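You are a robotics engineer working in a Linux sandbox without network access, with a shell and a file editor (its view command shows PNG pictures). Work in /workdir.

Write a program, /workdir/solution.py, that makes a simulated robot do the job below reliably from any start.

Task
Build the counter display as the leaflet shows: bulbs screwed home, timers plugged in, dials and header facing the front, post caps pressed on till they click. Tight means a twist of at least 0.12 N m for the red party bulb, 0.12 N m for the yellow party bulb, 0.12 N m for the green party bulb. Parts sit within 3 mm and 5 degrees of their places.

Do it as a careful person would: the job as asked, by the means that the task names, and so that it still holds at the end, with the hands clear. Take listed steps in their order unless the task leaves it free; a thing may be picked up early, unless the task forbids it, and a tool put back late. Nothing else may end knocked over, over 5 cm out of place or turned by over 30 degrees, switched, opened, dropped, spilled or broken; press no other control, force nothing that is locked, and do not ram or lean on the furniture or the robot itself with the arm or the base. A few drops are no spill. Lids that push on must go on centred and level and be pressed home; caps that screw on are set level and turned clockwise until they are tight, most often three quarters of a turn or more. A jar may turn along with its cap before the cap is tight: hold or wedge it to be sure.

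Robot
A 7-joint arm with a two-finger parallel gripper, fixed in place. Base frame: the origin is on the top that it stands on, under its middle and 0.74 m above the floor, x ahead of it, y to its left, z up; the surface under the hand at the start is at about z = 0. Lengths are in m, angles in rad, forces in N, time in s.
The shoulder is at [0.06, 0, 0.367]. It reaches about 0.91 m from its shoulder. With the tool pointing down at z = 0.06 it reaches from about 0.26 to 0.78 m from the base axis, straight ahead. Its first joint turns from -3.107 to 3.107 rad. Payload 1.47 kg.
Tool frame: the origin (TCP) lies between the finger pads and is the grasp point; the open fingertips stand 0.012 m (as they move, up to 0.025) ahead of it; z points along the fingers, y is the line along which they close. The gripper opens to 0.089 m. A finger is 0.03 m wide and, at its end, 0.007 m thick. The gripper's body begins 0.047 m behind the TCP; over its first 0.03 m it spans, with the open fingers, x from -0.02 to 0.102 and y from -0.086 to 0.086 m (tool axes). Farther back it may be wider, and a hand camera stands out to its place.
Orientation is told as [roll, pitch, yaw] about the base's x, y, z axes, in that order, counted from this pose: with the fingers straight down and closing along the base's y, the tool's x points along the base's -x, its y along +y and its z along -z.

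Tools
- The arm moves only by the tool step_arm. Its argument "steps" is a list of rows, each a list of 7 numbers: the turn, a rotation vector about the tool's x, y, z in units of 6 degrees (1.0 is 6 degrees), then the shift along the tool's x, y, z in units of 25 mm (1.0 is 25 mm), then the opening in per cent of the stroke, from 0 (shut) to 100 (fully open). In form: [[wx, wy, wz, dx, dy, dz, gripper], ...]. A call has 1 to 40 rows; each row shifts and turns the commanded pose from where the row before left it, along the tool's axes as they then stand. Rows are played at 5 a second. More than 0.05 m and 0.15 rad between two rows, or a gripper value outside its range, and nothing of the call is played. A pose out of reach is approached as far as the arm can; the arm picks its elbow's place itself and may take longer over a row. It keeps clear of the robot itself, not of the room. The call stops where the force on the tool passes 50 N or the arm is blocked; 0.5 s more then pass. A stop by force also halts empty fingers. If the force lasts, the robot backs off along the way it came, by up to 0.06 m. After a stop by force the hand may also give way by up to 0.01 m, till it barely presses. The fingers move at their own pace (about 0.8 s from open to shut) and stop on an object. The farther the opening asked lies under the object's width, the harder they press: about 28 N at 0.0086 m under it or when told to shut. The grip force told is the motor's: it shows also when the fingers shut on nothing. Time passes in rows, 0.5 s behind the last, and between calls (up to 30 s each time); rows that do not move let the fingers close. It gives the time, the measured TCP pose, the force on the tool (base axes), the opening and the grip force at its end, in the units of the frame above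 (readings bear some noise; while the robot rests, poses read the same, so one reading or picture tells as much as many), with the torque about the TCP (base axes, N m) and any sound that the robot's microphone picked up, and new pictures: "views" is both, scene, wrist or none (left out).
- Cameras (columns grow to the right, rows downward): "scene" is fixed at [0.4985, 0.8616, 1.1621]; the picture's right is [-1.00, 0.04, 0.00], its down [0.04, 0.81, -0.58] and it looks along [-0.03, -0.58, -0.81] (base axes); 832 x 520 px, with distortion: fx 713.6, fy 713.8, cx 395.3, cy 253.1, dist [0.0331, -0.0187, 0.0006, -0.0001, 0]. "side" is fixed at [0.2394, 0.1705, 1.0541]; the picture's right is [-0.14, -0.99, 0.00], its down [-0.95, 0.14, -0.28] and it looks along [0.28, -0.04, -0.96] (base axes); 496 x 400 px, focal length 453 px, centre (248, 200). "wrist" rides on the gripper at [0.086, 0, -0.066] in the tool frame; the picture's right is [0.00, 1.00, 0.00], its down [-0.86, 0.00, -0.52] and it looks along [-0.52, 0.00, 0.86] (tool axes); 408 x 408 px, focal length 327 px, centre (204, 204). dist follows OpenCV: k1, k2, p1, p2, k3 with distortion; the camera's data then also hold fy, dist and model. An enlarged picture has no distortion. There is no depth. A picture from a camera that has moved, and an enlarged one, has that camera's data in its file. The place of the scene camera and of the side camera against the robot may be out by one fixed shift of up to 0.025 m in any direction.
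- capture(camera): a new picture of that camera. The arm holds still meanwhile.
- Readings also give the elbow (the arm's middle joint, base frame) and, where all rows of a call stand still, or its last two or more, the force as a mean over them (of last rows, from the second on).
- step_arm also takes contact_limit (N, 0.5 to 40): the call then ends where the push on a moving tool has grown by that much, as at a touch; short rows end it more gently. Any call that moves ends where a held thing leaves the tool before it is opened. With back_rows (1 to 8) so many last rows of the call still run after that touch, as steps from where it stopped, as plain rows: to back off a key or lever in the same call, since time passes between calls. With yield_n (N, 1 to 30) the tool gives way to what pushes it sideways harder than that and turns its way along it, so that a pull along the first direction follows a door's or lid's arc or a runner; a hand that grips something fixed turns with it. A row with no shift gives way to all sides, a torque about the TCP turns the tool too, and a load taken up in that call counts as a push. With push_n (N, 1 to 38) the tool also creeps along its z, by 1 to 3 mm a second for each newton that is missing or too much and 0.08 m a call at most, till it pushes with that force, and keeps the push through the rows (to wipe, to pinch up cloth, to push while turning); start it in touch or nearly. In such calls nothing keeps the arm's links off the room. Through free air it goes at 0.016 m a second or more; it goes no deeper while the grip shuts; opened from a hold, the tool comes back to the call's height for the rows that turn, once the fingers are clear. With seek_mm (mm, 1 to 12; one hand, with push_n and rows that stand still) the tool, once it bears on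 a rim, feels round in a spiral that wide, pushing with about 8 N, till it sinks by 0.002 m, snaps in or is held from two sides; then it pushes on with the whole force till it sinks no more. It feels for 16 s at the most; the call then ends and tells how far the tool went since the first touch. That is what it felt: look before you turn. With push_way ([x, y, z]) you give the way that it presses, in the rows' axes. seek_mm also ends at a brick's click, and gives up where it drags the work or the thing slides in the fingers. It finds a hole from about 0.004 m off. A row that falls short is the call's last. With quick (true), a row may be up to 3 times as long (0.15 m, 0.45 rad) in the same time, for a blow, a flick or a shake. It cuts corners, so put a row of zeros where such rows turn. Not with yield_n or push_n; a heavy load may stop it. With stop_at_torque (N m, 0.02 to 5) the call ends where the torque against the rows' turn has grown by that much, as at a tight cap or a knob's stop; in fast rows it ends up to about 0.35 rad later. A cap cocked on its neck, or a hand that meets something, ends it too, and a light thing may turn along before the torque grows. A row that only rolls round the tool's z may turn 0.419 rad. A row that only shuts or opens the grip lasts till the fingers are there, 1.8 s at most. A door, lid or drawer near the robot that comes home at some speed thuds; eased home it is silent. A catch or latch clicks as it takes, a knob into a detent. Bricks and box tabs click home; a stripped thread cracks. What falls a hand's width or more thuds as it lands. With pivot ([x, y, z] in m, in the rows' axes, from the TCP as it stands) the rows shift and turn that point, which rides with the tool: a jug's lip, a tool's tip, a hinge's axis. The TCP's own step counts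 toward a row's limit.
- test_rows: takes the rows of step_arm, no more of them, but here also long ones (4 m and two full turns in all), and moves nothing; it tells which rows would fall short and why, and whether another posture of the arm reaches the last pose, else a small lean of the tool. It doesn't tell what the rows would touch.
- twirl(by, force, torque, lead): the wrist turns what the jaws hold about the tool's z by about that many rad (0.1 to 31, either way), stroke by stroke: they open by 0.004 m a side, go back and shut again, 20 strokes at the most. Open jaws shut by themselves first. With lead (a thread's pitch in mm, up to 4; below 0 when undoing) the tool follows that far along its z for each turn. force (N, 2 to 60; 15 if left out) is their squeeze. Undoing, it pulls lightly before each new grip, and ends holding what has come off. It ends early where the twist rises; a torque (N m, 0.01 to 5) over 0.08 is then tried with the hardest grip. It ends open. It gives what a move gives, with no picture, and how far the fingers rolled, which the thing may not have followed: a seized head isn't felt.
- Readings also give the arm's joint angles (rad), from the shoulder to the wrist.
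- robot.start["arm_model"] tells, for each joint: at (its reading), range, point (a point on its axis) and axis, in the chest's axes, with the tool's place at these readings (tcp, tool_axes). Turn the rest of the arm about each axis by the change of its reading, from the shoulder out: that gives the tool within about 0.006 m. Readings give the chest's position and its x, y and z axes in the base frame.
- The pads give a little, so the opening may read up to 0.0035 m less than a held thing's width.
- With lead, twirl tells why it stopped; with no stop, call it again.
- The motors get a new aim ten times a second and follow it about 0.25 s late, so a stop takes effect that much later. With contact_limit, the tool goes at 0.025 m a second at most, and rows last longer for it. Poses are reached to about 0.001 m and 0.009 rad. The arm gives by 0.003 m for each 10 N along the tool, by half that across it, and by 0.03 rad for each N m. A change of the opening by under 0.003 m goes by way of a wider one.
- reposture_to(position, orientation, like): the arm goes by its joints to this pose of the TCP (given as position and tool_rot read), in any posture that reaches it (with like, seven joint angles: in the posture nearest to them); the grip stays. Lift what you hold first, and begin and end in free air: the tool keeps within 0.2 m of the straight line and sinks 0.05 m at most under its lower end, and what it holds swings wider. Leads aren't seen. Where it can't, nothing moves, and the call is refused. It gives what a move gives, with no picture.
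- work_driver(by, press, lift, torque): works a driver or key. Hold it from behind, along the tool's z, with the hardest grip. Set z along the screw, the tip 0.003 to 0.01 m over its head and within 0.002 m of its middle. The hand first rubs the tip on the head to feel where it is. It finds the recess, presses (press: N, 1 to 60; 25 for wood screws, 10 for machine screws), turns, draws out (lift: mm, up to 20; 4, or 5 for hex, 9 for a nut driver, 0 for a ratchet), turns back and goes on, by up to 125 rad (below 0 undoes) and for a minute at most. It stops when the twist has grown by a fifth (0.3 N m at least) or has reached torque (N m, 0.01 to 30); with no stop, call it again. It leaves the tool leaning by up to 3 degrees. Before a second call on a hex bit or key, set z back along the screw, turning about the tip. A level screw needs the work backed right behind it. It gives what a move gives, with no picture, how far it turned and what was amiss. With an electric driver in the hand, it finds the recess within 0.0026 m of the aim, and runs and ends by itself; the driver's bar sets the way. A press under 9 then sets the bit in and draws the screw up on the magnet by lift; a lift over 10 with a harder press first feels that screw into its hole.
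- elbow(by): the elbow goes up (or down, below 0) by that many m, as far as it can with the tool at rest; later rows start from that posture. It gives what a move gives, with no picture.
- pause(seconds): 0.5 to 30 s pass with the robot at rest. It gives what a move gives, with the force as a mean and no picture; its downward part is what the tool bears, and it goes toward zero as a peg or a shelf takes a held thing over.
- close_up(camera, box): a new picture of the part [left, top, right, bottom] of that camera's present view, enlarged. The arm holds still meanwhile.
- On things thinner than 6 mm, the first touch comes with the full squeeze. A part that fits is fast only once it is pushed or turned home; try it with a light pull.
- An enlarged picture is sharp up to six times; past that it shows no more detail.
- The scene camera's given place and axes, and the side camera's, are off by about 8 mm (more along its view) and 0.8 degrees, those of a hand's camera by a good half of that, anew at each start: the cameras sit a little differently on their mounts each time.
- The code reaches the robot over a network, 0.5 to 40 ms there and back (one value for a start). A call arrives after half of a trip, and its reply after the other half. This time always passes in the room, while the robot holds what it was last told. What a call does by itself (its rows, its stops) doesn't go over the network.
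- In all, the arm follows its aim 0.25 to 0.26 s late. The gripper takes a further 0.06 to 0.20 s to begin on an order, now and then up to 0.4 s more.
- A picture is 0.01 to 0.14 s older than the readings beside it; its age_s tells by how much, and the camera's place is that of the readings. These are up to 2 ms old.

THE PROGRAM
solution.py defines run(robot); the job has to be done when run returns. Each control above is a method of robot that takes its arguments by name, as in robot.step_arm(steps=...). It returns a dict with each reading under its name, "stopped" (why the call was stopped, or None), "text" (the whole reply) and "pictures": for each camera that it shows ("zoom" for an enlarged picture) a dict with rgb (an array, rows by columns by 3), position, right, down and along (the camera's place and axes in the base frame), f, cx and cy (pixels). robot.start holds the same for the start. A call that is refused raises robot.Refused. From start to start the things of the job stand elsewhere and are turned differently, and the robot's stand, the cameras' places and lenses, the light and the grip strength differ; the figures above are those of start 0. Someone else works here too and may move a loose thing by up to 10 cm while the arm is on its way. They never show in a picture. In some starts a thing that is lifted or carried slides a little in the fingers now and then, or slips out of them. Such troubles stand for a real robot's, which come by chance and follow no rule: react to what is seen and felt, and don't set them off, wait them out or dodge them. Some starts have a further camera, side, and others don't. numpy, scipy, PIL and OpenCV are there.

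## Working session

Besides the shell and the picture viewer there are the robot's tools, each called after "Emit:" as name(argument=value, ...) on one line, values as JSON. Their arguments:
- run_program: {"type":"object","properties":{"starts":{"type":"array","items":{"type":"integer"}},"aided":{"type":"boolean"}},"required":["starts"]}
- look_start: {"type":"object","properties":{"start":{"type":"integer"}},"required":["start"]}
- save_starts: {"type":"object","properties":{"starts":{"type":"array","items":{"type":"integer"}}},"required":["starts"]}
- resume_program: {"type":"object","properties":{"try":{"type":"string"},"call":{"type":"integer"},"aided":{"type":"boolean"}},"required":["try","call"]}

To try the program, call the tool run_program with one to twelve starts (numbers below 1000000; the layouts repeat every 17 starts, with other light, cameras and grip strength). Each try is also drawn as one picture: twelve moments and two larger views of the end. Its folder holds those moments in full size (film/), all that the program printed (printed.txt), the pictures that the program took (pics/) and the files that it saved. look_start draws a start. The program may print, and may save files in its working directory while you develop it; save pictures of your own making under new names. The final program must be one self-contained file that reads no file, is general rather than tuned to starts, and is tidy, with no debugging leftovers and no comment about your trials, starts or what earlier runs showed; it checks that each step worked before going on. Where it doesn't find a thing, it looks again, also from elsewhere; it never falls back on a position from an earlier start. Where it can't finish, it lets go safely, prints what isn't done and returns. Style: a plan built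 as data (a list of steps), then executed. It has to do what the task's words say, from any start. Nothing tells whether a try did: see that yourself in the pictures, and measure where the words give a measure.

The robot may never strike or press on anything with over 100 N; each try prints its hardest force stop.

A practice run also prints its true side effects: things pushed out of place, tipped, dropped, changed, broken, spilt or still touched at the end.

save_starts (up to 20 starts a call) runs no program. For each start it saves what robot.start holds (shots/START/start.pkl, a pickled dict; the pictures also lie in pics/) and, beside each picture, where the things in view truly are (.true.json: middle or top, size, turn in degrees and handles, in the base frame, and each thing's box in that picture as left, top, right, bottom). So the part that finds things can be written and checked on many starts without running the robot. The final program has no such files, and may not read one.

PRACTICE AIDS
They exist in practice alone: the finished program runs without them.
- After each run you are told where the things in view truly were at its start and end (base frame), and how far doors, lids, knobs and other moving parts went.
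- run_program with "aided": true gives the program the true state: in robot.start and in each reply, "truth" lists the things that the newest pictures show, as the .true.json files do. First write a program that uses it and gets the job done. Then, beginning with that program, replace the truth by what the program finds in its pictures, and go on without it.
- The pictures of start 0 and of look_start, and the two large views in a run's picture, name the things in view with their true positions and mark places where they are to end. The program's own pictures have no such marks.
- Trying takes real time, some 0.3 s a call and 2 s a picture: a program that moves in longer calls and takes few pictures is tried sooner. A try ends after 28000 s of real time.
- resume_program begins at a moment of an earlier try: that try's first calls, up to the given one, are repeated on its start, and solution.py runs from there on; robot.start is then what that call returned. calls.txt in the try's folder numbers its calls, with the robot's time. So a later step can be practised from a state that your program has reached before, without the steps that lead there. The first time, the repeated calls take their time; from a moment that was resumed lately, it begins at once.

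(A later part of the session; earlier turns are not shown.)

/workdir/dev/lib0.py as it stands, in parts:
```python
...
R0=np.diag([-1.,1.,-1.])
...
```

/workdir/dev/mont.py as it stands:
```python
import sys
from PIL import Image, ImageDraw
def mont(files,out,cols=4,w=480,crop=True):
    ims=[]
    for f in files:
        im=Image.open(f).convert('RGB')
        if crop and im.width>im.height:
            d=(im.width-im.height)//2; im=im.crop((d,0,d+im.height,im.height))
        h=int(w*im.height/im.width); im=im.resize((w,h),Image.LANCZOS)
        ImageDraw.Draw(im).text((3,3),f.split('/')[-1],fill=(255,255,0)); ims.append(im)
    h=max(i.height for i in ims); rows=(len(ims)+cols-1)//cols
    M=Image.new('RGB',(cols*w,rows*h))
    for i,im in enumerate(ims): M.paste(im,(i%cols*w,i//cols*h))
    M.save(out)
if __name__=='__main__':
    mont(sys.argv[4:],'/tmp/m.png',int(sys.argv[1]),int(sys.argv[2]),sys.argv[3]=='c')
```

Emit:
run_program(starts=[9], aided=true)

```text
start 9: the program ran to its end; ended at 105 s after 106 calls; force stops 0; side effects: none; picture: runs/005_start9/film.png
truly, at the start (base frame, m): grooved post middle [0.694, 0.289, 0.098], turned -135.0 degrees; grooved post middle [0.764, 0.218, 0.098], turned -135.0 degrees; header board middle [0.786, 0.296, 0.074], turned -45.0 degrees; red price ticket middle [0.697, 0.172, 0.027], turned -135.0 degrees; yellow price ticket middle [0.747, 0.123, 0.027], turned -135.0 degrees; green price ticket middle [0.648, 0.222, 0.027], turned -135.0 degrees; post cap middle [0.63, 0.331, 0.018], turned -135.0 degrees; post cap middle [0.598, 0.274, 0.018], turned -139.0 degrees; red party bulb middle [0.383, -0.206, 0.048], turned -135.0 degrees; yellow party bulb middle [0.255, -0.079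, 0.048], turned -135.0 degrees; green party bulb middle [0.319, -0.142, 0.048], turned -135.0 degrees; dial timer middle [0.199, -0.185, 0.04], turned -135.0 degrees; dial timer middle [0.291, -0.277, 0.04], turned -135.0 degrees; display leaflet middle [0.683, -0.16, 0.133], turned -135.0 degrees; display kit board middle [0.492, 0.031, 0.019], turned -135.0 degrees; display plinth middle [0.443, 0.081, 0.04], turned -135.0 degrees
truly, at the end (base frame, m): grooved post middle [0.694, 0.289, 0.098], turned -135.0 degrees; grooved post middle [0.764, 0.218, 0.098], turned -135.0 degrees; header board middle [0.786, 0.296, 0.074], turned -45.0 degrees; red price ticket middle [0.697, 0.172, 0.027], turned -135.0 degrees; yellow price ticket middle [0.747, 0.123, 0.027], turned -135.0 degrees; green price ticket middle [0.648, 0.222, 0.027], turned -135.0 degrees; post cap middle [0.63, 0.331, 0.018], turned -135.0 degrees; post cap middle [0.598, 0.274, 0.018], turned -139.0 degrees; red party bulb middle [0.383, -0.206, 0.048], turned -135.0 degrees; yellow party bulb middle [0.255, -0.079, 0.048], turned -135.0 degrees; green party bulb middle [0.319, -0.142, 0.048], turned -135.0 degrees; dial timer middle [0.199, -0.185, 0.04], turned -135.0 degrees; dial timer middle [0.291, -0.277, 0.04], turned -135.0 degrees; display plinth middle [0.443, 0.081, 0.04], turned -135.0 degrees; display kit board middle [0.492, 0.031, 0.019], turned -135.0 degrees; display leaflet middle [0.683, -0.16, 0.133], turned -135.0 degrees
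t 3.2 err [-0.1  0.5 -0.5] [ 0.09 -0.05  0.1 ] dq [-0. -0.  0.  0. -0. -0. -0.] None
t 6.5 err [-0.4 -0.1  0.3] [-0.05 -0.03  0.05] dq [ 0. -0. -0.  0. -0.  0.  0.] None
t 12.5 err [-0.2 -0.3  0.7] [-0.17  0.02 -0.03] dq [ 0.02 -0.   -0.02  0.   -0.02 -0.    0.02] None
t 17.8 err [ 0.5  0.2 -0.6] [ 0.05 -0.17  0.18] dq [-0.07  0.    0.07  0.   -0.02  0.    0.01] None
t 21.4 err [ 0.  -0.1  0.3] [ 0.15 -0.31 -0.19] dq [ 0.02 -0.   -0.02  0.01  0.01 -0.01 -0.  ] None
t 28.1 err [-0.4 -0.2  0.1] [-0.19  0.09  0.12] dq [-0.07 -0.    0.07 -0.   -0.03  0.    0.02] None
t 32.4 err [ 0.3  0.  -0. ] [-0.02  0.27  0.07] dq [ 0.02  0.   -0.02 -0.    0.01  0.01 -0.01] None
t 35.0 err [-0.6 -0.5  0.6] [ 0.07 -0.25 -0.13] dq [ 0.06 -0.01 -0.06  0.01  0.   -0.   -0.  ] None
t 38.6 err [-0.1  0.1  0.1] [-0.06  0.08 -0.02] dq [-0.02 -0.    0.02  0.   -0.    0.    0.  ] None
t 44.1 err [-0.2  0.   0. ] [ 0.13 -0.13  0.09] dq [ 0.02 -0.01 -0.02  0.01  0.01 -0.01 -0.01] None
t 47.5 err [-0.3 -0.3 -0.4] [-0.14 -0.14  0.28] dq [-0.02 -0.    0.02  0.01  0.01 -0.01 -0.01] None
t 52.9 err [-0.  -0.2 -0.4] [-0.27 -0.05 -0.16] dq [ 0.03 -0.   -0.03  0.   -0.02  0.    0.02] None
t 59.2 err [-0.2  0.7  0.1] [-0.25 -0.15  0.03] dq [-0.02 -0.    0.02  0.    0.   -0.    0.  ] None
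t 63.4 err [ 0.4 -0.2 -0.4] [ 0.23  0.07 -0.01] dq [ 0.02  0.   -0.03 -0.   -0.    0.    0.  ] None
t 68.1 err [ 0.2 -0.4 -0.2] [ 0.09 -0.21  0.09] dq [-0.02 -0.    0.02  0.   -0.01  0.01  0.01] None
t 72.4 err [ 0.3 -0.2 -0.2] [0.29 0.11 0.14] dq [-0.1   0.    0.09 -0.    0.01  0.   -0.01] None
t 76.7 err [ 0.1 -0.6  0. ] [ 0.1  -0.12 -0.21] dq [ 0.08 -0.   -0.08  0.    0.01  0.   -0.01] None
t 80.3 err [ 0.3  0.4 -0. ] [0.07 0.24 0.05] dq [-0.28  0.    0.28 -0.    0.01  0.   -0.01] None
t 88.0 err [ 0.3 -0.7 -0.3] [-0.13  0.13 -0.14] dq [ 0.02  0.   -0.03 -0.    0.02  0.01 -0.01] None
noik [0.60250498 0.30414459 0.1211876 ] None
t 91.9 err [-0.1 -0.2 -0.3] [-0.06 -0.13 -0.06] dq [ 0. -0.  0.  0. -0. -0.  0.] None
t 96.1 err [ 0.1  0.5 -0. ] [-0.13  0.25  0.17] dq [-0.02  0.01  0.02 -0.01 -0.02  0.01  0.01] None
t 101.4 err [-0.6  0.1 -0. ] [ 0.18 -0.16  0.02] dq [-0.   -0.01  0.    0.01  0.   -0.01 -0.  ] None
noik [0.68986658 0.28544017 0.2915422 ] None
t 104.2 err [-0.   0.9  0.7] [-0.13  0.24  0.26] dq [-0.    0.    0.   -0.01 -0.01  0.01  0.  ] None
```

```bash
cd /workdir/runs/005_start9; cat printed.txt | cut -c1-200;  python3 /workdir/dev/mont.py 7 280 c v??.png
```

```text
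t 3.2 err [-0.1  0.5 -0.5] [ 0.09 -0.05  0.1 ] dq [-0. -0.  0.  0. -0. -0. -0.] None
t 6.5 err [-0.4 -0.1  0.3] [-0.05 -0.03  0.05] dq [ 0. -0. -0.  0. -0.  0.  0.] None
t 12.5 err [-0.2 -0.3  0.7] [-0.17  0.02 -0.03] dq [ 0.02 -0.   -0.02  0.   -0.02 -0.    0.02] None
t 17.8 err [ 0.5  0.2 -0.6] [ 0.05 -0.17  0.18] dq [-0.07  0.    0.07  0.   -0.02  0.    0.01] None
t 21.4 err [ 0.  -0.1  0.3] [ 0.15 -0.31 -0.19] dq [ 0.02 -0.   -0.02  0.01  0.01 -0.01 -0.  ] None
t 28.1 err [-0.4 -0.2  0.1] [-0.19  0.09  0.12] dq [-0.07 -0.    0.07 -0.   -0.03  0.    0.02] None
t 32.4 err [ 0.3  0.  -0. ] [-0.02  0.27  0.07] dq [ 0.02  0.   -0.02 -0.    0.01  0.01 -0.01] None
t 35.0 err [-0.6 -0.5  0.6] [ 0.07 -0.25 -0.13] dq [ 0.06 -0.01 -0.06  0.01  0.   -0.   -0.  ] None
t 38.6 err [-0.1  0.1  0.1] [-0.06  0.08 -0.02] dq [-0.02 -0.    0.02  0.   -0.    0.    0.  ] None
t 44.1 err [-0.2  0.   0. ] [ 0.13 -0.13  0.09] dq [ 0.02 -0.01 -0.02  0.01  0.01 -0.01 -0.01] None
t 47.5 err [-0.3 -0.3 -0.4] [-0.14 -0.14  0.28] dq [-0.02 -0.    0.02  0.01  0.01 -0.01 -0.01] None
t 52.9 err [-0.  -0.2 -0.4] [-0.27 -0.05 -0.16] dq [ 0.03 -0.   -0.03  0.   -0.02  0.    0.02] None
t 59.2 err [-0.2  0.7  0.1] [-0.25 -0.15  0.03] dq [-0.02 -0.    0.02  0.    0.   -0.    0.  ] None
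t 63.4 err [ 0.4 -0.2 -0.4] [ 0.23  0.07 -0.01] dq [ 0.02  0.   -0.03 -0.   -0.    0.    0.  ] None
t 68.1 err [ 0.2 -0.4 -0.2] [ 0.09 -0.21  0.09] dq [-0.02 -0.    0.02  0.   -0.01  0.01  0.01] None
t 72.4 err [ 0.3 -0.2 -0.2] [0.29 0.11 0.14] dq [-0.1   0.    0.09 -0.    0.01  0.   -0.01] None
t 76.7 err [ 0.1 -0.6  0. ] [ 0.1  -0.12 -0.21] dq [ 0.08 -0.   -0.08  0.    0.01  0.   -0.01] None
t 80.3 err [ 0.3  0.4 -0. ] [0.07 0.24 0.05] dq [-0.28  0.    0.28 -0.    0.01  0.   -0.01] None
t 88.0 err [ 0.3 -0.7 -0.3] [-0.13  0.13 -0.14] dq [ 0.02  0.   -0.03 -0.    0.02  0.01 -0.01] None
noik [0.60250498 0.30414459 0.1211876 ] None
t 91.9 err [-0.1 -0.2 -0.3] [-0.06 -0.13 -0.06] dq [ 0. -0.  0.  0. -0. -0.  0.] None
t 96.1 err [ 0.1  0.5 -0. ] [-0.13  0.25  0.17] dq [-0.02  0.01  0.02 -0.01 -0.02  0.01  0.01] None
t 101.4 err [-0.6  0.1 -0. ] [ 0.18 -0.16  0.02] dq [-0.   -0.01  0.    0.01  0.   -0.01 -0.  ] None
noik [0.68986658 0.28544017 0.2915422 ] None
t 104.2 err [-0.   0.9  0.7] [-0.13  0.24  0.26] dq [-0.    0.    0.   -0.01 -0.01  0.01  0.  ] None
```

View /tmp/m.png

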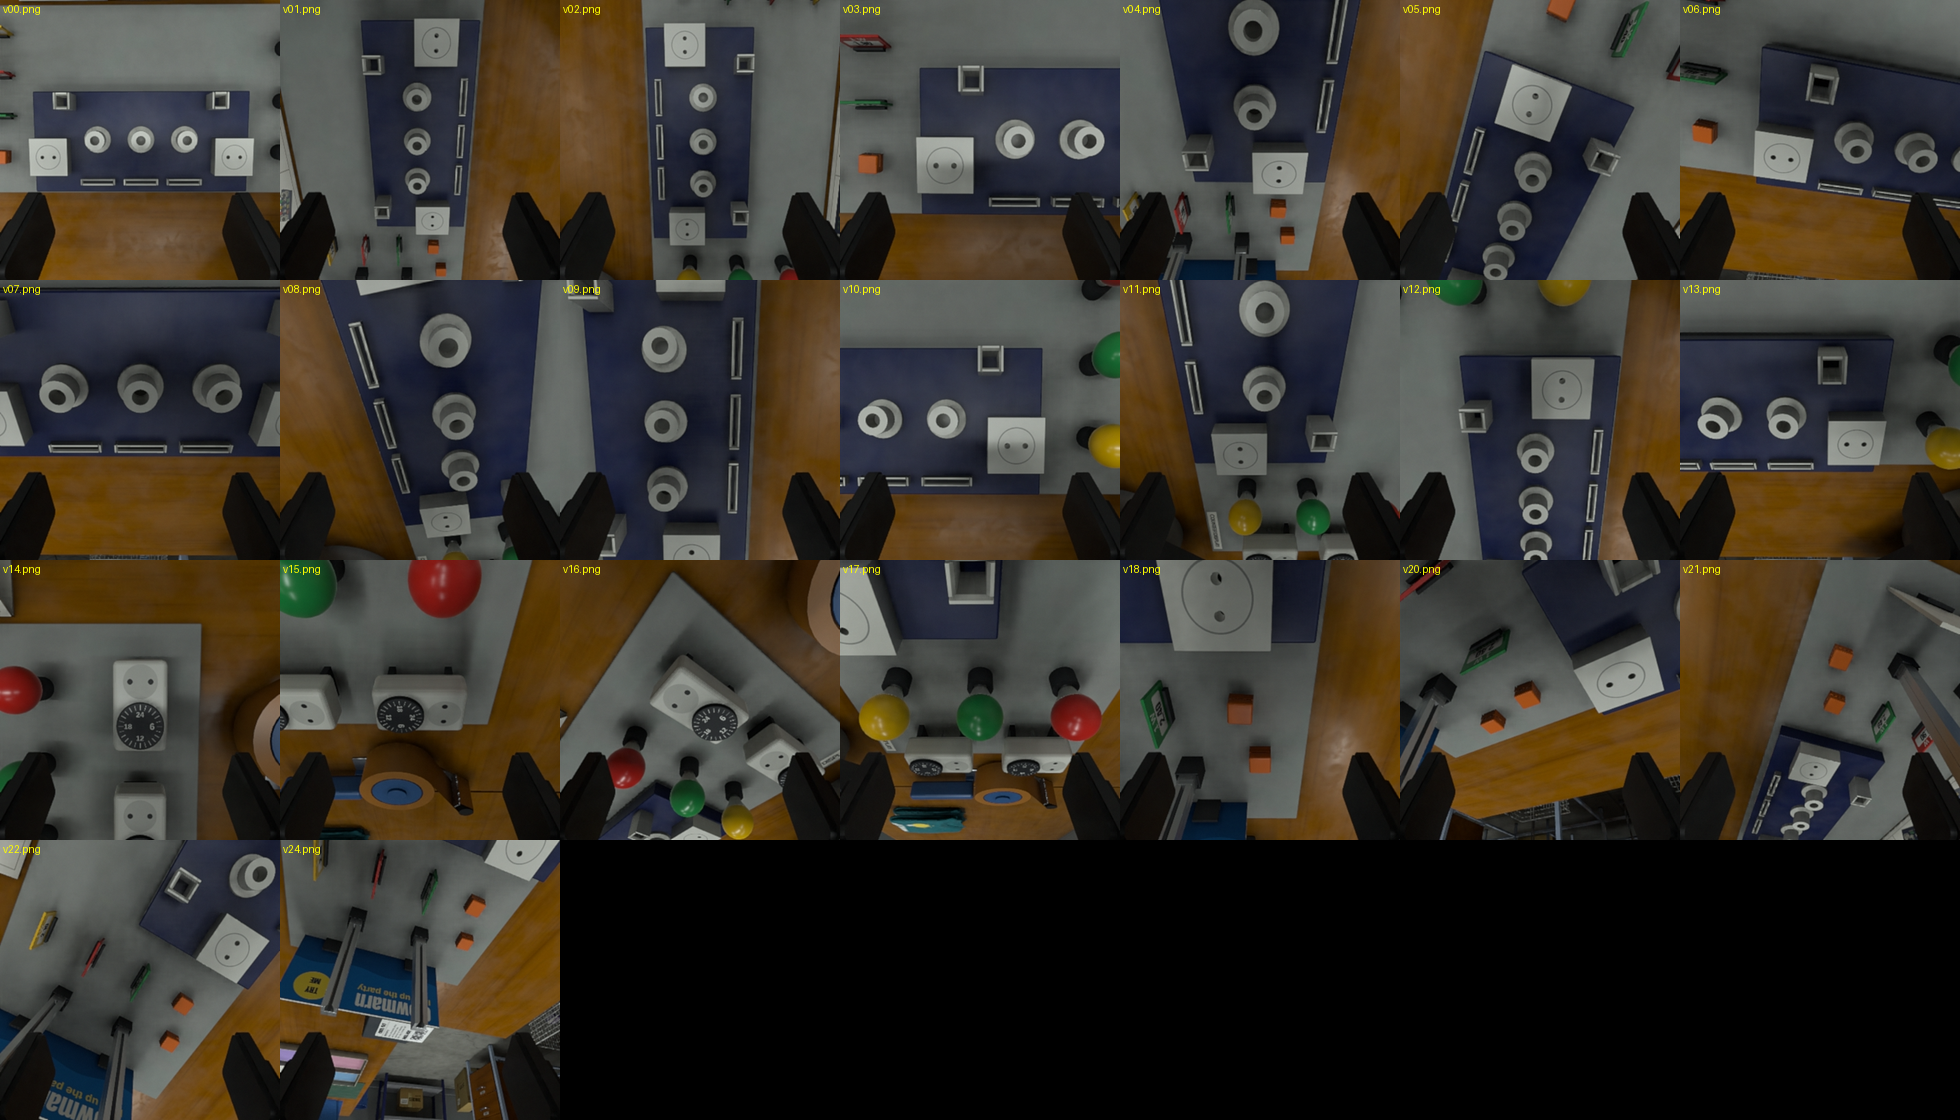

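```bash
cd /workdir/runs/005_start9; python3 - <<'E'
from PIL import Image
import numpy as np
fs=['v03z0','v03z1','v03z2','v03z3','v18z0','v20z0','v21z0','v24z0','v14z0','v15z0','v17z0','v07z0']
M=Image.new('RGB',(4*408,3*408))
for i,f in enumerate(fs):
    a=np.array(Image.open(f+'.png'));M.paste(Image.fromarray((255*(a/255.)**0.7).astype('uint8')),(i%4*408,i//4*408))
M.save('/tmp/m.png')
E
cat pics/01[0-3]*.json
```

```text
{"position": [0.3558, -0.0062, 0.3886], "right": [-0.7066, 0.7076, -0.0008], "down": [0.6648, 0.6642, 0.3419], "along": [0.2425, 0.241, -0.9398], "f": 654.1, "cx": 204.0, "cy": 204.0, "age_s": 0.028}
```

View /tmp/m.png

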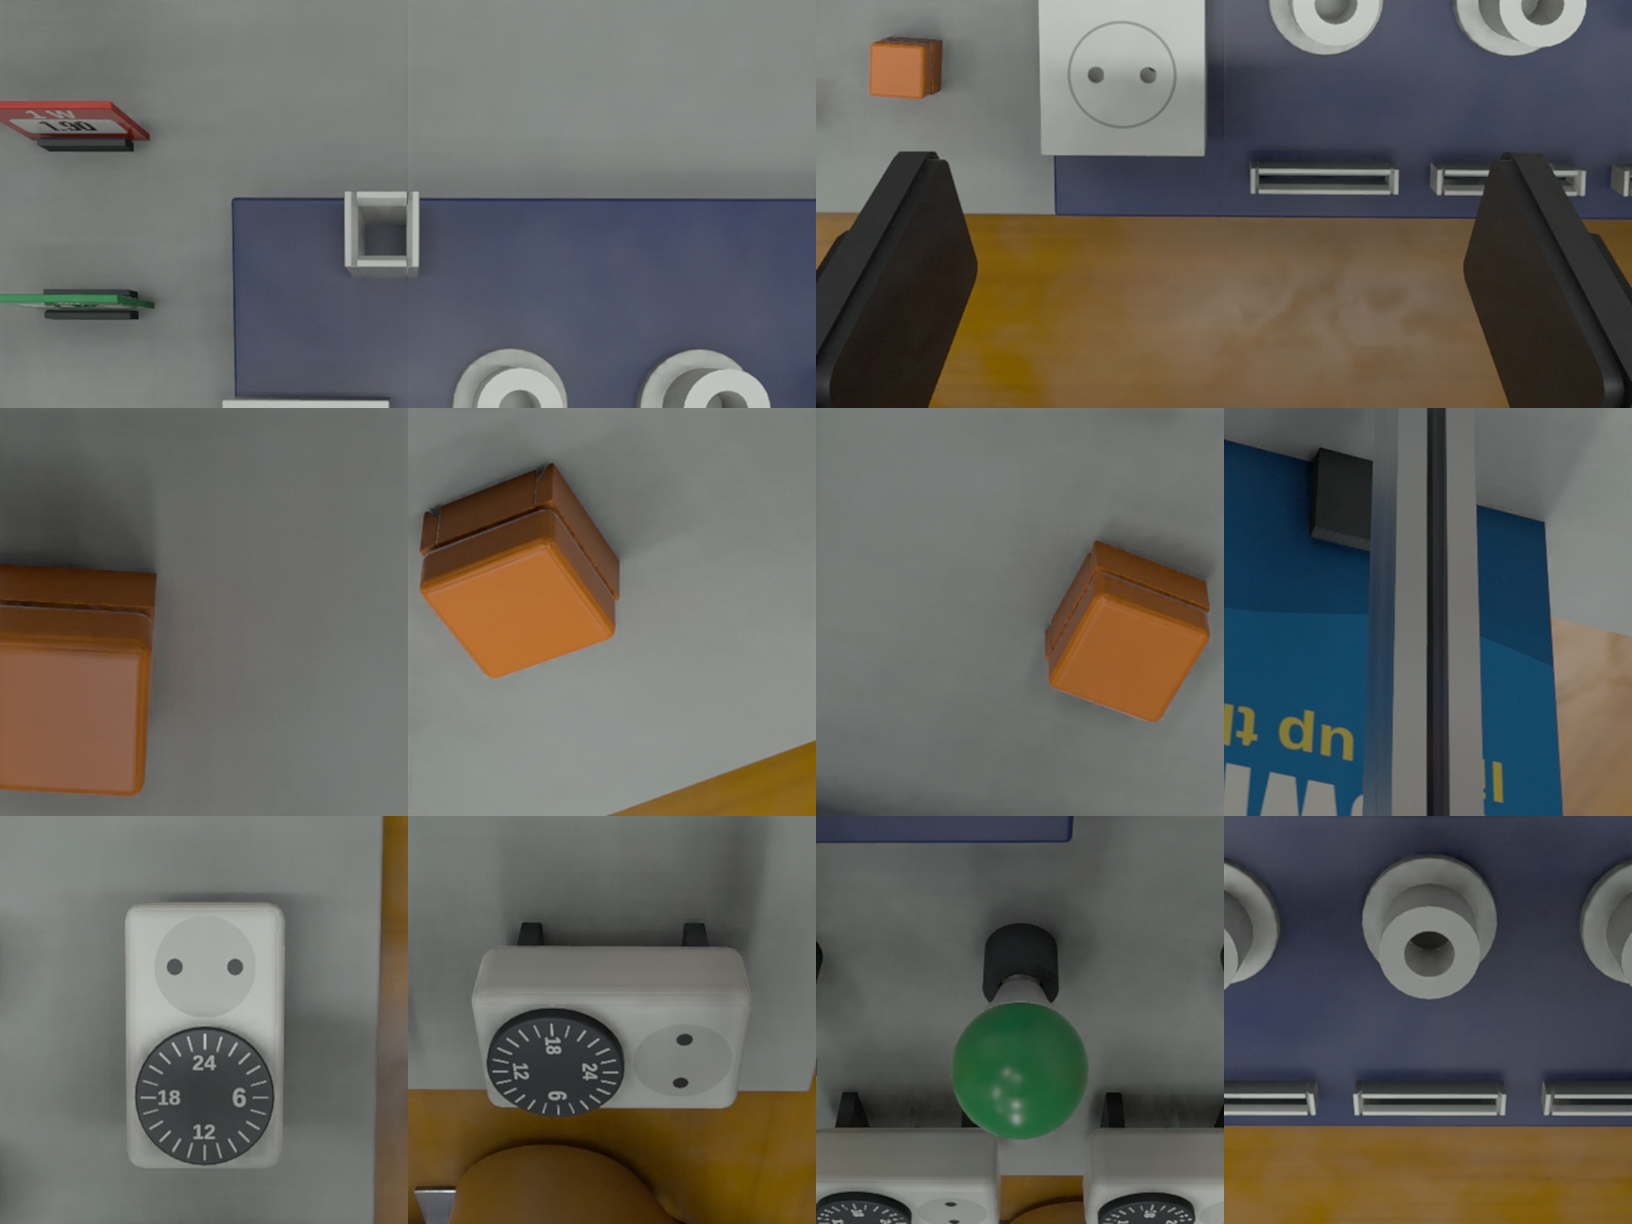

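```bash
cd /workdir; cat > dev/vis0.py <<'E'
import cv2, numpy as np, pickle, glob
from scipy.optimize import least_squares
from scipy.ndimage import map_coordinates, gaussian_filter1d
from scipy.spatial.transform import Rotation as Rot
from PIL import Image
def rv(v): return Rot.from_rotvec(v).as_matrix()
class Shot:
    def __init__(s,P,fix=np.zeros(6)):
        s.P=P; s.rgb=P['rgb'].astype(np.float32); s.grey=s.rgb.mean(2); s.h,s.w=s.grey.shape
        s.f=P['f'];s.c=np.array([P['cx'],P['cy']])-0.5; s.dist=P.get('dist')
        s.C0=np.array(P['position']); s.R0=Rot.from_matrix(np.array([P['right'],P['down'],P['along']]).T).as_matrix(); s.set(fix)
    def set(s,fix): s.C=s.C0+s.R0@fix[:3]; s.R=s.R0@rv(fix[3:6])
    def proj(s,X):
        d=(X-s.C)@s.R; x=d[...,:2]/d[...,2:]
        if s.dist is not None:
            r2=(x*x).sum(-1,keepdims=True); x=x*(1+s.dist[0]*r2+s.dist[1]*r2*r2)
        return s.c+s.f*x
    def ortho(s,o,Rk,z,u0,u1,v0,v1,res):
        U,V=np.meshgrid(np.arange(u0,u1,res),np.arange(v1,v0,-res))
        px=s.proj(o+np.stack([U,V,0*U+z],-1)@Rk.T).astype('f')
        return cv2.remap(s.rgb,px[...,0],px[...,1],cv2.INTER_CUBIC)
def circle(c,r,n=24,sign=1):
    a=np.arange(n)*2*np.pi/n; d=np.c_[np.cos(a),np.sin(a),0*a]
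    return np.c_[np.array(c)+r*d,np.c_[-d[:,1],d[:,0],0*a],d*sign]
def seg(a,b,out,n=10,m=0.1):
    a,b=np.array(a,float),np.array(b,float);t=np.linspace(m,1-m,n)[:,None]
    return np.c_[a+t*(b-a),np.tile((b-a)/np.linalg.norm(b-a),(n,1)),np.tile(out,(n,1))]
def rect(c,hx,hy,n=8,sign=1,m=0.15):
    c=np.array(c);return np.vstack([seg(c+[-hx,s*hy,0],c+[hx,s*hy,0],[0,s*sign,0],n,m) for s in(1,-1)]+[seg(c+[s*hx,-hy,0],c+[s*hx,hy,0],[s*sign,0,0],n,m) for s in(1,-1)])
def normals(sh,E):
    p=sh.proj(E[:,:3]);t=sh.proj(E[:,:3]+1e-4*E[:,3:6])-p;o=sh.proj(E[:,:3]+1e-4*E[:,6:9])-p
    n=np.c_[t[:,1],-t[:,0]]/np.linalg.norm(t,axis=1)[:,None]
    return p,n*np.sign((n*o).sum(1))[:,None]
def search(sh,E,reach,img=None):
    """bright inside, dark towards 'out'"""
    p,n=normals(sh,E);k=np.arange(-reach-2,reach+2.01,0.5)
    q=p[:,None]+k[None,:,None]*n[:,None]
    ok=(q.min((1,2))>0)&(q.max((1,2))<407)
    prof=map_coordinates(sh.grey if img is None else img,[q[...,1],q[...,0]],order=1)
    g=-gaussian_filter1d(prof,1.5,axis=1,order=1)[:,3:-3]*2;k=k[3:-3]
    i=g[:,1:-1].argmax(1)+1;r=np.arange(len(i));a,b,c=g[r,i-1],g[r,i],g[r,i+1]
    ok&=(b>4)&(b>=a)&(b>=c)
    d=k[i]+0.5*0.5*(a-c)/np.minimum(a-2*b+c,-1e-6)
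    return p+d[:,None]*n,n,ok
def place(E,o,R): return np.c_[E[:,:3]@R.T+o,E[:,3:6]@R.T,E[:,6:9]@R.T]
def draw(sh,E,k=2):
    im=cv2.resize((255*(sh.rgb/255)**0.7).astype('uint8'),None,fx=k,fy=k,interpolation=cv2.INTER_CUBIC)
    for x,y in sh.proj(E[:,:3]):
        if abs(x)<5000 and abs(y)<5000: cv2.circle(im,(int(((x+.5)*k-.5)*16),int(((y+.5)*k-.5)*16)),14,(255,0,0),-1,cv2.LINE_AA,4)
    return im
E
cat > /tmp/b.py <<'E'
import sys; sys.path.insert(0,'/workdir/dev')
from vis0 import *
D='/workdir/runs/005_start9/'
rel=[]
for f in sorted(glob.glob(D+'v0[0-4]*.pkl')):
    P,p,R=pickle.load(open(f,'rb'));s=Shot(P)
    print(f[-10:],(R.T@(s.C-p)*1000).round(2),(Rot.from_matrix(R.T@s.R).as_rotvec()*1000).round(1),s.C)
o=np.array([.443,.081,0]);Rk=rv([0,0,np.radians(-135)])
ims=[]
for f,z in(('v00',.05),('v03',.05)):
    s=Shot(pickle.load(open(D+f+'.pkl','rb'))[0])
    im=(255*(s.ortho(o,Rk,z,-.2,.2,-.1,.1,.0004).clip(0,255)/255)**.7).astype('uint8')
    im[::25,::5]=(255,255,0);im[::5,::25]=(255,255,0);im[250,:]=(255,0,0);im[:,500]=(255,0,0)
    ims.append(im)
Image.fromarray(np.vstack(ims)).save('/tmp/m.png')
E
python3 /tmp/b.py
```

```text
t9/v00.pkl [ 8.736e+01 -5.000e-02 -6.658e+01] [-428.2 -425.8 1529. ] [0.4657 0.058  0.4084]
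/v00z0.pkl [ 8.736e+01 -5.000e-02 -6.658e+01] [-428.2 -425.7 1528.8] [0.4657 0.058  0.4084]
t9/v01.pkl [ 86.01  -0.24 -66.97] [-425.6 -425.5 1530.2] [ 0.3558 -0.0062  0.3886]
/v01z0.pkl [ 86.01  -0.24 -66.97] [-425.6 -425.5 1530.1] [ 0.3558 -0.0062  0.3886]
t9/v02.pkl [ 87.2    0.24 -66.5 ] [-424.7 -427.6 1529. ] [0.4881 0.1256 0.4049]
/v02z0.pkl [ 87.2    0.24 -66.5 ] [-424.7 -427.7 1529. ] [0.4881 0.1256 0.4049]
t9/v03.pkl [ 86.99  -0.42 -66.71] [-426.7 -426.8 1529.7] [0.5367 0.1437 0.2888]
/v03z0.pkl [ 86.99  -0.42 -66.71] [-426.7 -426.8 1529.7] [0.5367 0.1437 0.2888]
/v03z1.pkl [ 86.99  -0.42 -66.71] [-426.8 -426.8 1529.6] [0.5367 0.1437 0.2888]
/v03z2.pkl [ 86.99  -0.42 -66.71] [-426.8 -426.8 1529.6] [0.5367 0.1437 0.2888]
/v03z3.pkl [ 86.99  -0.42 -66.71] [-426.8 -426.8 1529.6] [0.5367 0.1437 0.2888]
t9/v04.pkl [ 8.565e+01  7.000e-02 -6.684e+01] [-425.8 -424.2 1530.8] [0.4334 0.0715 0.2552]
/v04z0.pkl [ 8.565e+01  7.000e-02 -6.684e+01] [-425.8 -424.2 1530.8] [0.4334 0.0715 0.2552]
/v04z1.pkl [ 8.565e+01  7.000e-02 -6.684e+01] [-425.8 -424.2 1530.8] [0.4334 0.0715 0.2552]
/v04z2.pkl [ 8.565e+01  7.000e-02 -6.684e+01] [-425.8 -424.1 1530.8] [0.4334 0.0715 0.2552]
/v04z3.pkl [ 8.565e+01  7.000e-02 -6.684e+01] [-425.8 -424.2 1530.8] [0.4334 0.0715 0.2552]
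```

View /tmp/m.png

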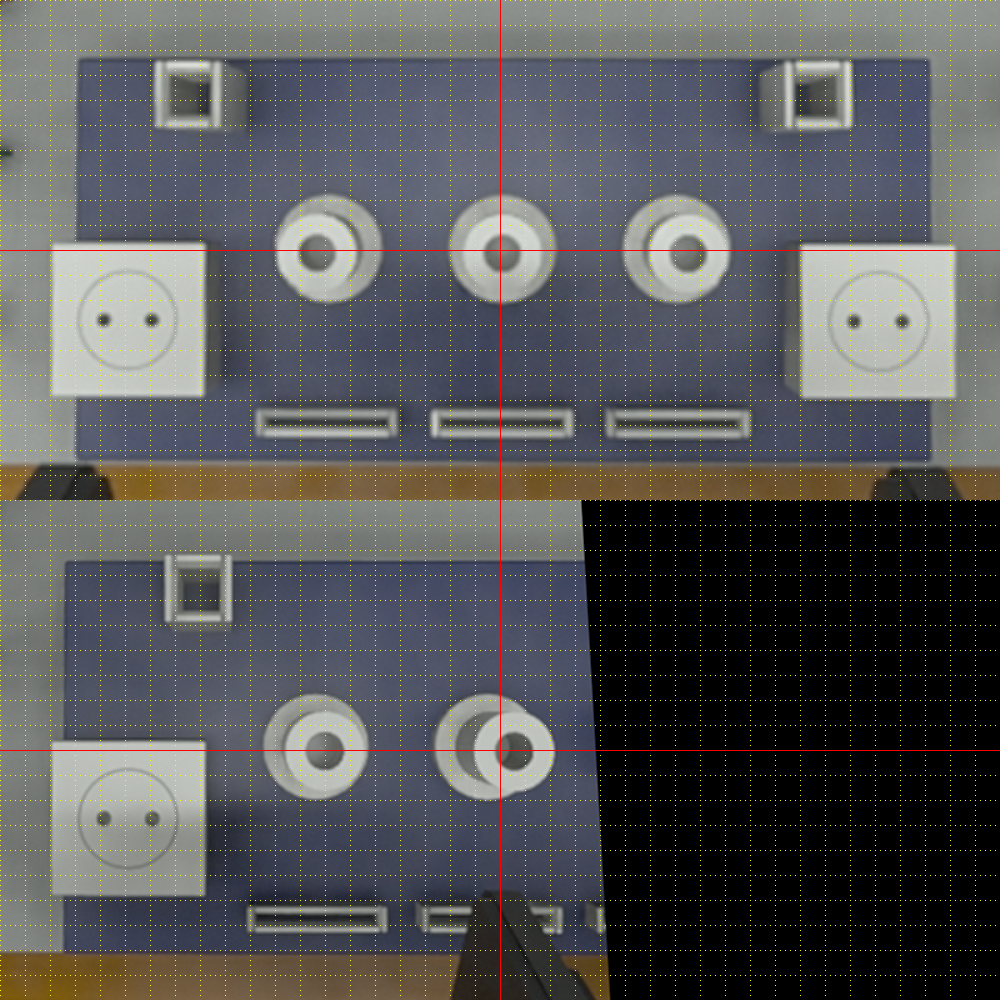

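```bash
cd /workdir; cat > /tmp/b.py <<'E'
import sys; sys.path.insert(0,'/workdir/dev')
from vis0 import *
D='/workdir/runs/005_start9/'
G=dict(su=.15,sv=-.028,sz=.05,sh=.031,pin=.0095,pr=.0028,lu=.072,lv=0.,lz=.06,lr=.015,li=.0075,fr=.022,fz=.037,tu=.072,tv=-.072,tz=.043,thx=.029,thy=.0055,pu=.12,pv=.062,pz=.07,ph=.0125,bx=.18,by=.085,bz=.034)
names=list(G)
def model(g):
    E=[]
    for s in(-1,1):
        E+=[rect([s*g['su'],g['sv'],g['sz']],g['sh'],g['sh'],8)]+[circle([s*g['su']+t*g['pin'],g['sv'],g['sz']],g['pr'],12,-1) for t in(-1,1)]
        E+=[rect([s*g['pu'],g['pv'],g['pz']],g['ph'],g['ph'],5,m=.25)]
    for s in(-1,0,1):
        E+=[circle([s*g['lu'],g['lv'],g['lz']],g['lr']),circle([s*g['lu'],g['lv'],g['lz']],g['li'],16,-1),circle([s*g['lu'],g['lv'],g['fz']],g['fr']),rect([s*g['tu'],g['tv'],g['tz']],g['thx'],g['thy'],5,m=.25)]
    E+=[rect([0,0,g['bz']],g['bx'],g['by'],12,-1,m=.05)]
    return np.vstack(E)
fs=sorted(f for f in glob.glob(D+'v*.pkl') if int(f.split('/')[-1][1:3])<14)
data=[pickle.load(open(f,'rb')) for f in fs]; vid=[int(f.split('/')[-1][1:3]) for f in fs]
S=[Shot(d[0]) for d in data]
nv=14
x=np.r_[np.zeros(6),.443,.081,np.radians(-135),[G[n] for n in names],np.zeros(6*nv)]
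x0=x.copy();ng=9+len(names)
def world(x): return place(model(dict(zip(names,x[9:ng]))),np.r_[x[6:8],0],rv([0,0,x[8]]))
for it,reach in enumerate((8,6,4,3,2,1.5,1.5)):
    E=world(x);M=[]
    for s,v in zip(S,vid):
        s.set(x[:6]+x[ng+6*v:ng+6*v+6]);z=s.f/327
        m,n,ok=search(s,E,reach*z if it<3 else reach*1.3)
        # keep edges whose side face is hidden (clean silhouettes) and all holes
        look=E[:,:3]-s.C; ok&=((look*E[:,6:9]).sum(1)>-0.01)|(it<0)
        M.append((m,n,ok))
    def res(x):
        E=world(x);r=[]
        for s,v,(m,n,ok) in zip(S,vid,M):
            s.set(x[:6]+x[ng+6*v:ng+6*v+6]);e=((s.proj(E[ok,:3])-m[ok])*n[ok]).sum(1);sc=max(.25,reach/6);r.append(e/np.sqrt(1+(e/sc)**2)**.5/0.3)
        return np.r_[np.concatenate(r),(x[9:ng]-x0[9:ng])/(.003 if it>1 else 1e-4),x[ng:]/np.tile([3e-4]*3+[1e-3]*3,nv)*3]
    x=least_squares(res,x,x_scale=1e-3,max_nfev=6).x
    r=res(x);print(it,np.median(abs(r[:-6*nv-len(names)]))*.3,len(r))
np.set_printoptions(suppress=True,linewidth=150)
print((x[:6]*1000).round(2),x[6:8],np.degrees(x[8]));print({n:round(v*1000,2) for n,v in zip(names,x[9:ng].tolist())})
dv=x[ng:].reshape(-1,6);print('cam reading err std',(dv.std(0)*1000).round(2))
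rel=[]
for v in range(nv):
    i=vid.index(v);s=S[i];_,p,R=data[i];s.set(x[:6]+dv[v]);rel.append(np.r_[R.T@(s.C-p),Rot.from_matrix(R.T@s.R).as_rotvec()])
print('tool reading err std',(np.std(rel,0)*1000).round(2),(np.mean(rel,0)*1000).round(2))
E=world(x);Image.fromarray(np.hstack([draw(S[fs.index(D+f+'.pkl')],E) for f in('v03','v11')])).save('/tmp/m.png')
E
time python3 /tmp/b.py
```

```text
0 0.8579650736933868 3459
1 0.31444279210090587 3964
2 0.17166584573852248 4116
3 0.15332416406432664 4076
4 0.13880095327502445 4055
5 0.13161144178349823 4051
6 0.1316085584363554 4051
[ 1.21 -2.39 -2.92  8.19 -4.17 -0.57] [0.44692014 0.07681506] -135.0436700945983
{'su': 148.19, 'sv': -27.62, 'sz': 57.14, 'sh': 30.02, 'pin': 9.49, 'pr': 2.9, 'lu': 72.12, 'lv': -0.58, 'lz': 63.46, 'lr': 15.01, 'li': 7.44, 'fr': 21.97, 'fz': 39.98, 'tu': 72.14, 'tv': -71.59, 'tz': 44.28, 'thx': 28.63, 'thy': 5.09, 'pu': 120.22, 'pv': 60.43, 'pz': 70.07, 'ph': 12.34, 'bx': 180.15, 'by': 85.52, 'bz': 33.6}
cam reading err std [0.08 0.06 0.12 0.26 0.26 0.18]
tool reading err std [0.46 0.32 0.19 0.86 1.19 0.73] [  90.23    1.06  -68.14 -416.77 -423.1  1531.29]
real	1m41.407s
user	1m23.693s
sys	0m1.107s
```

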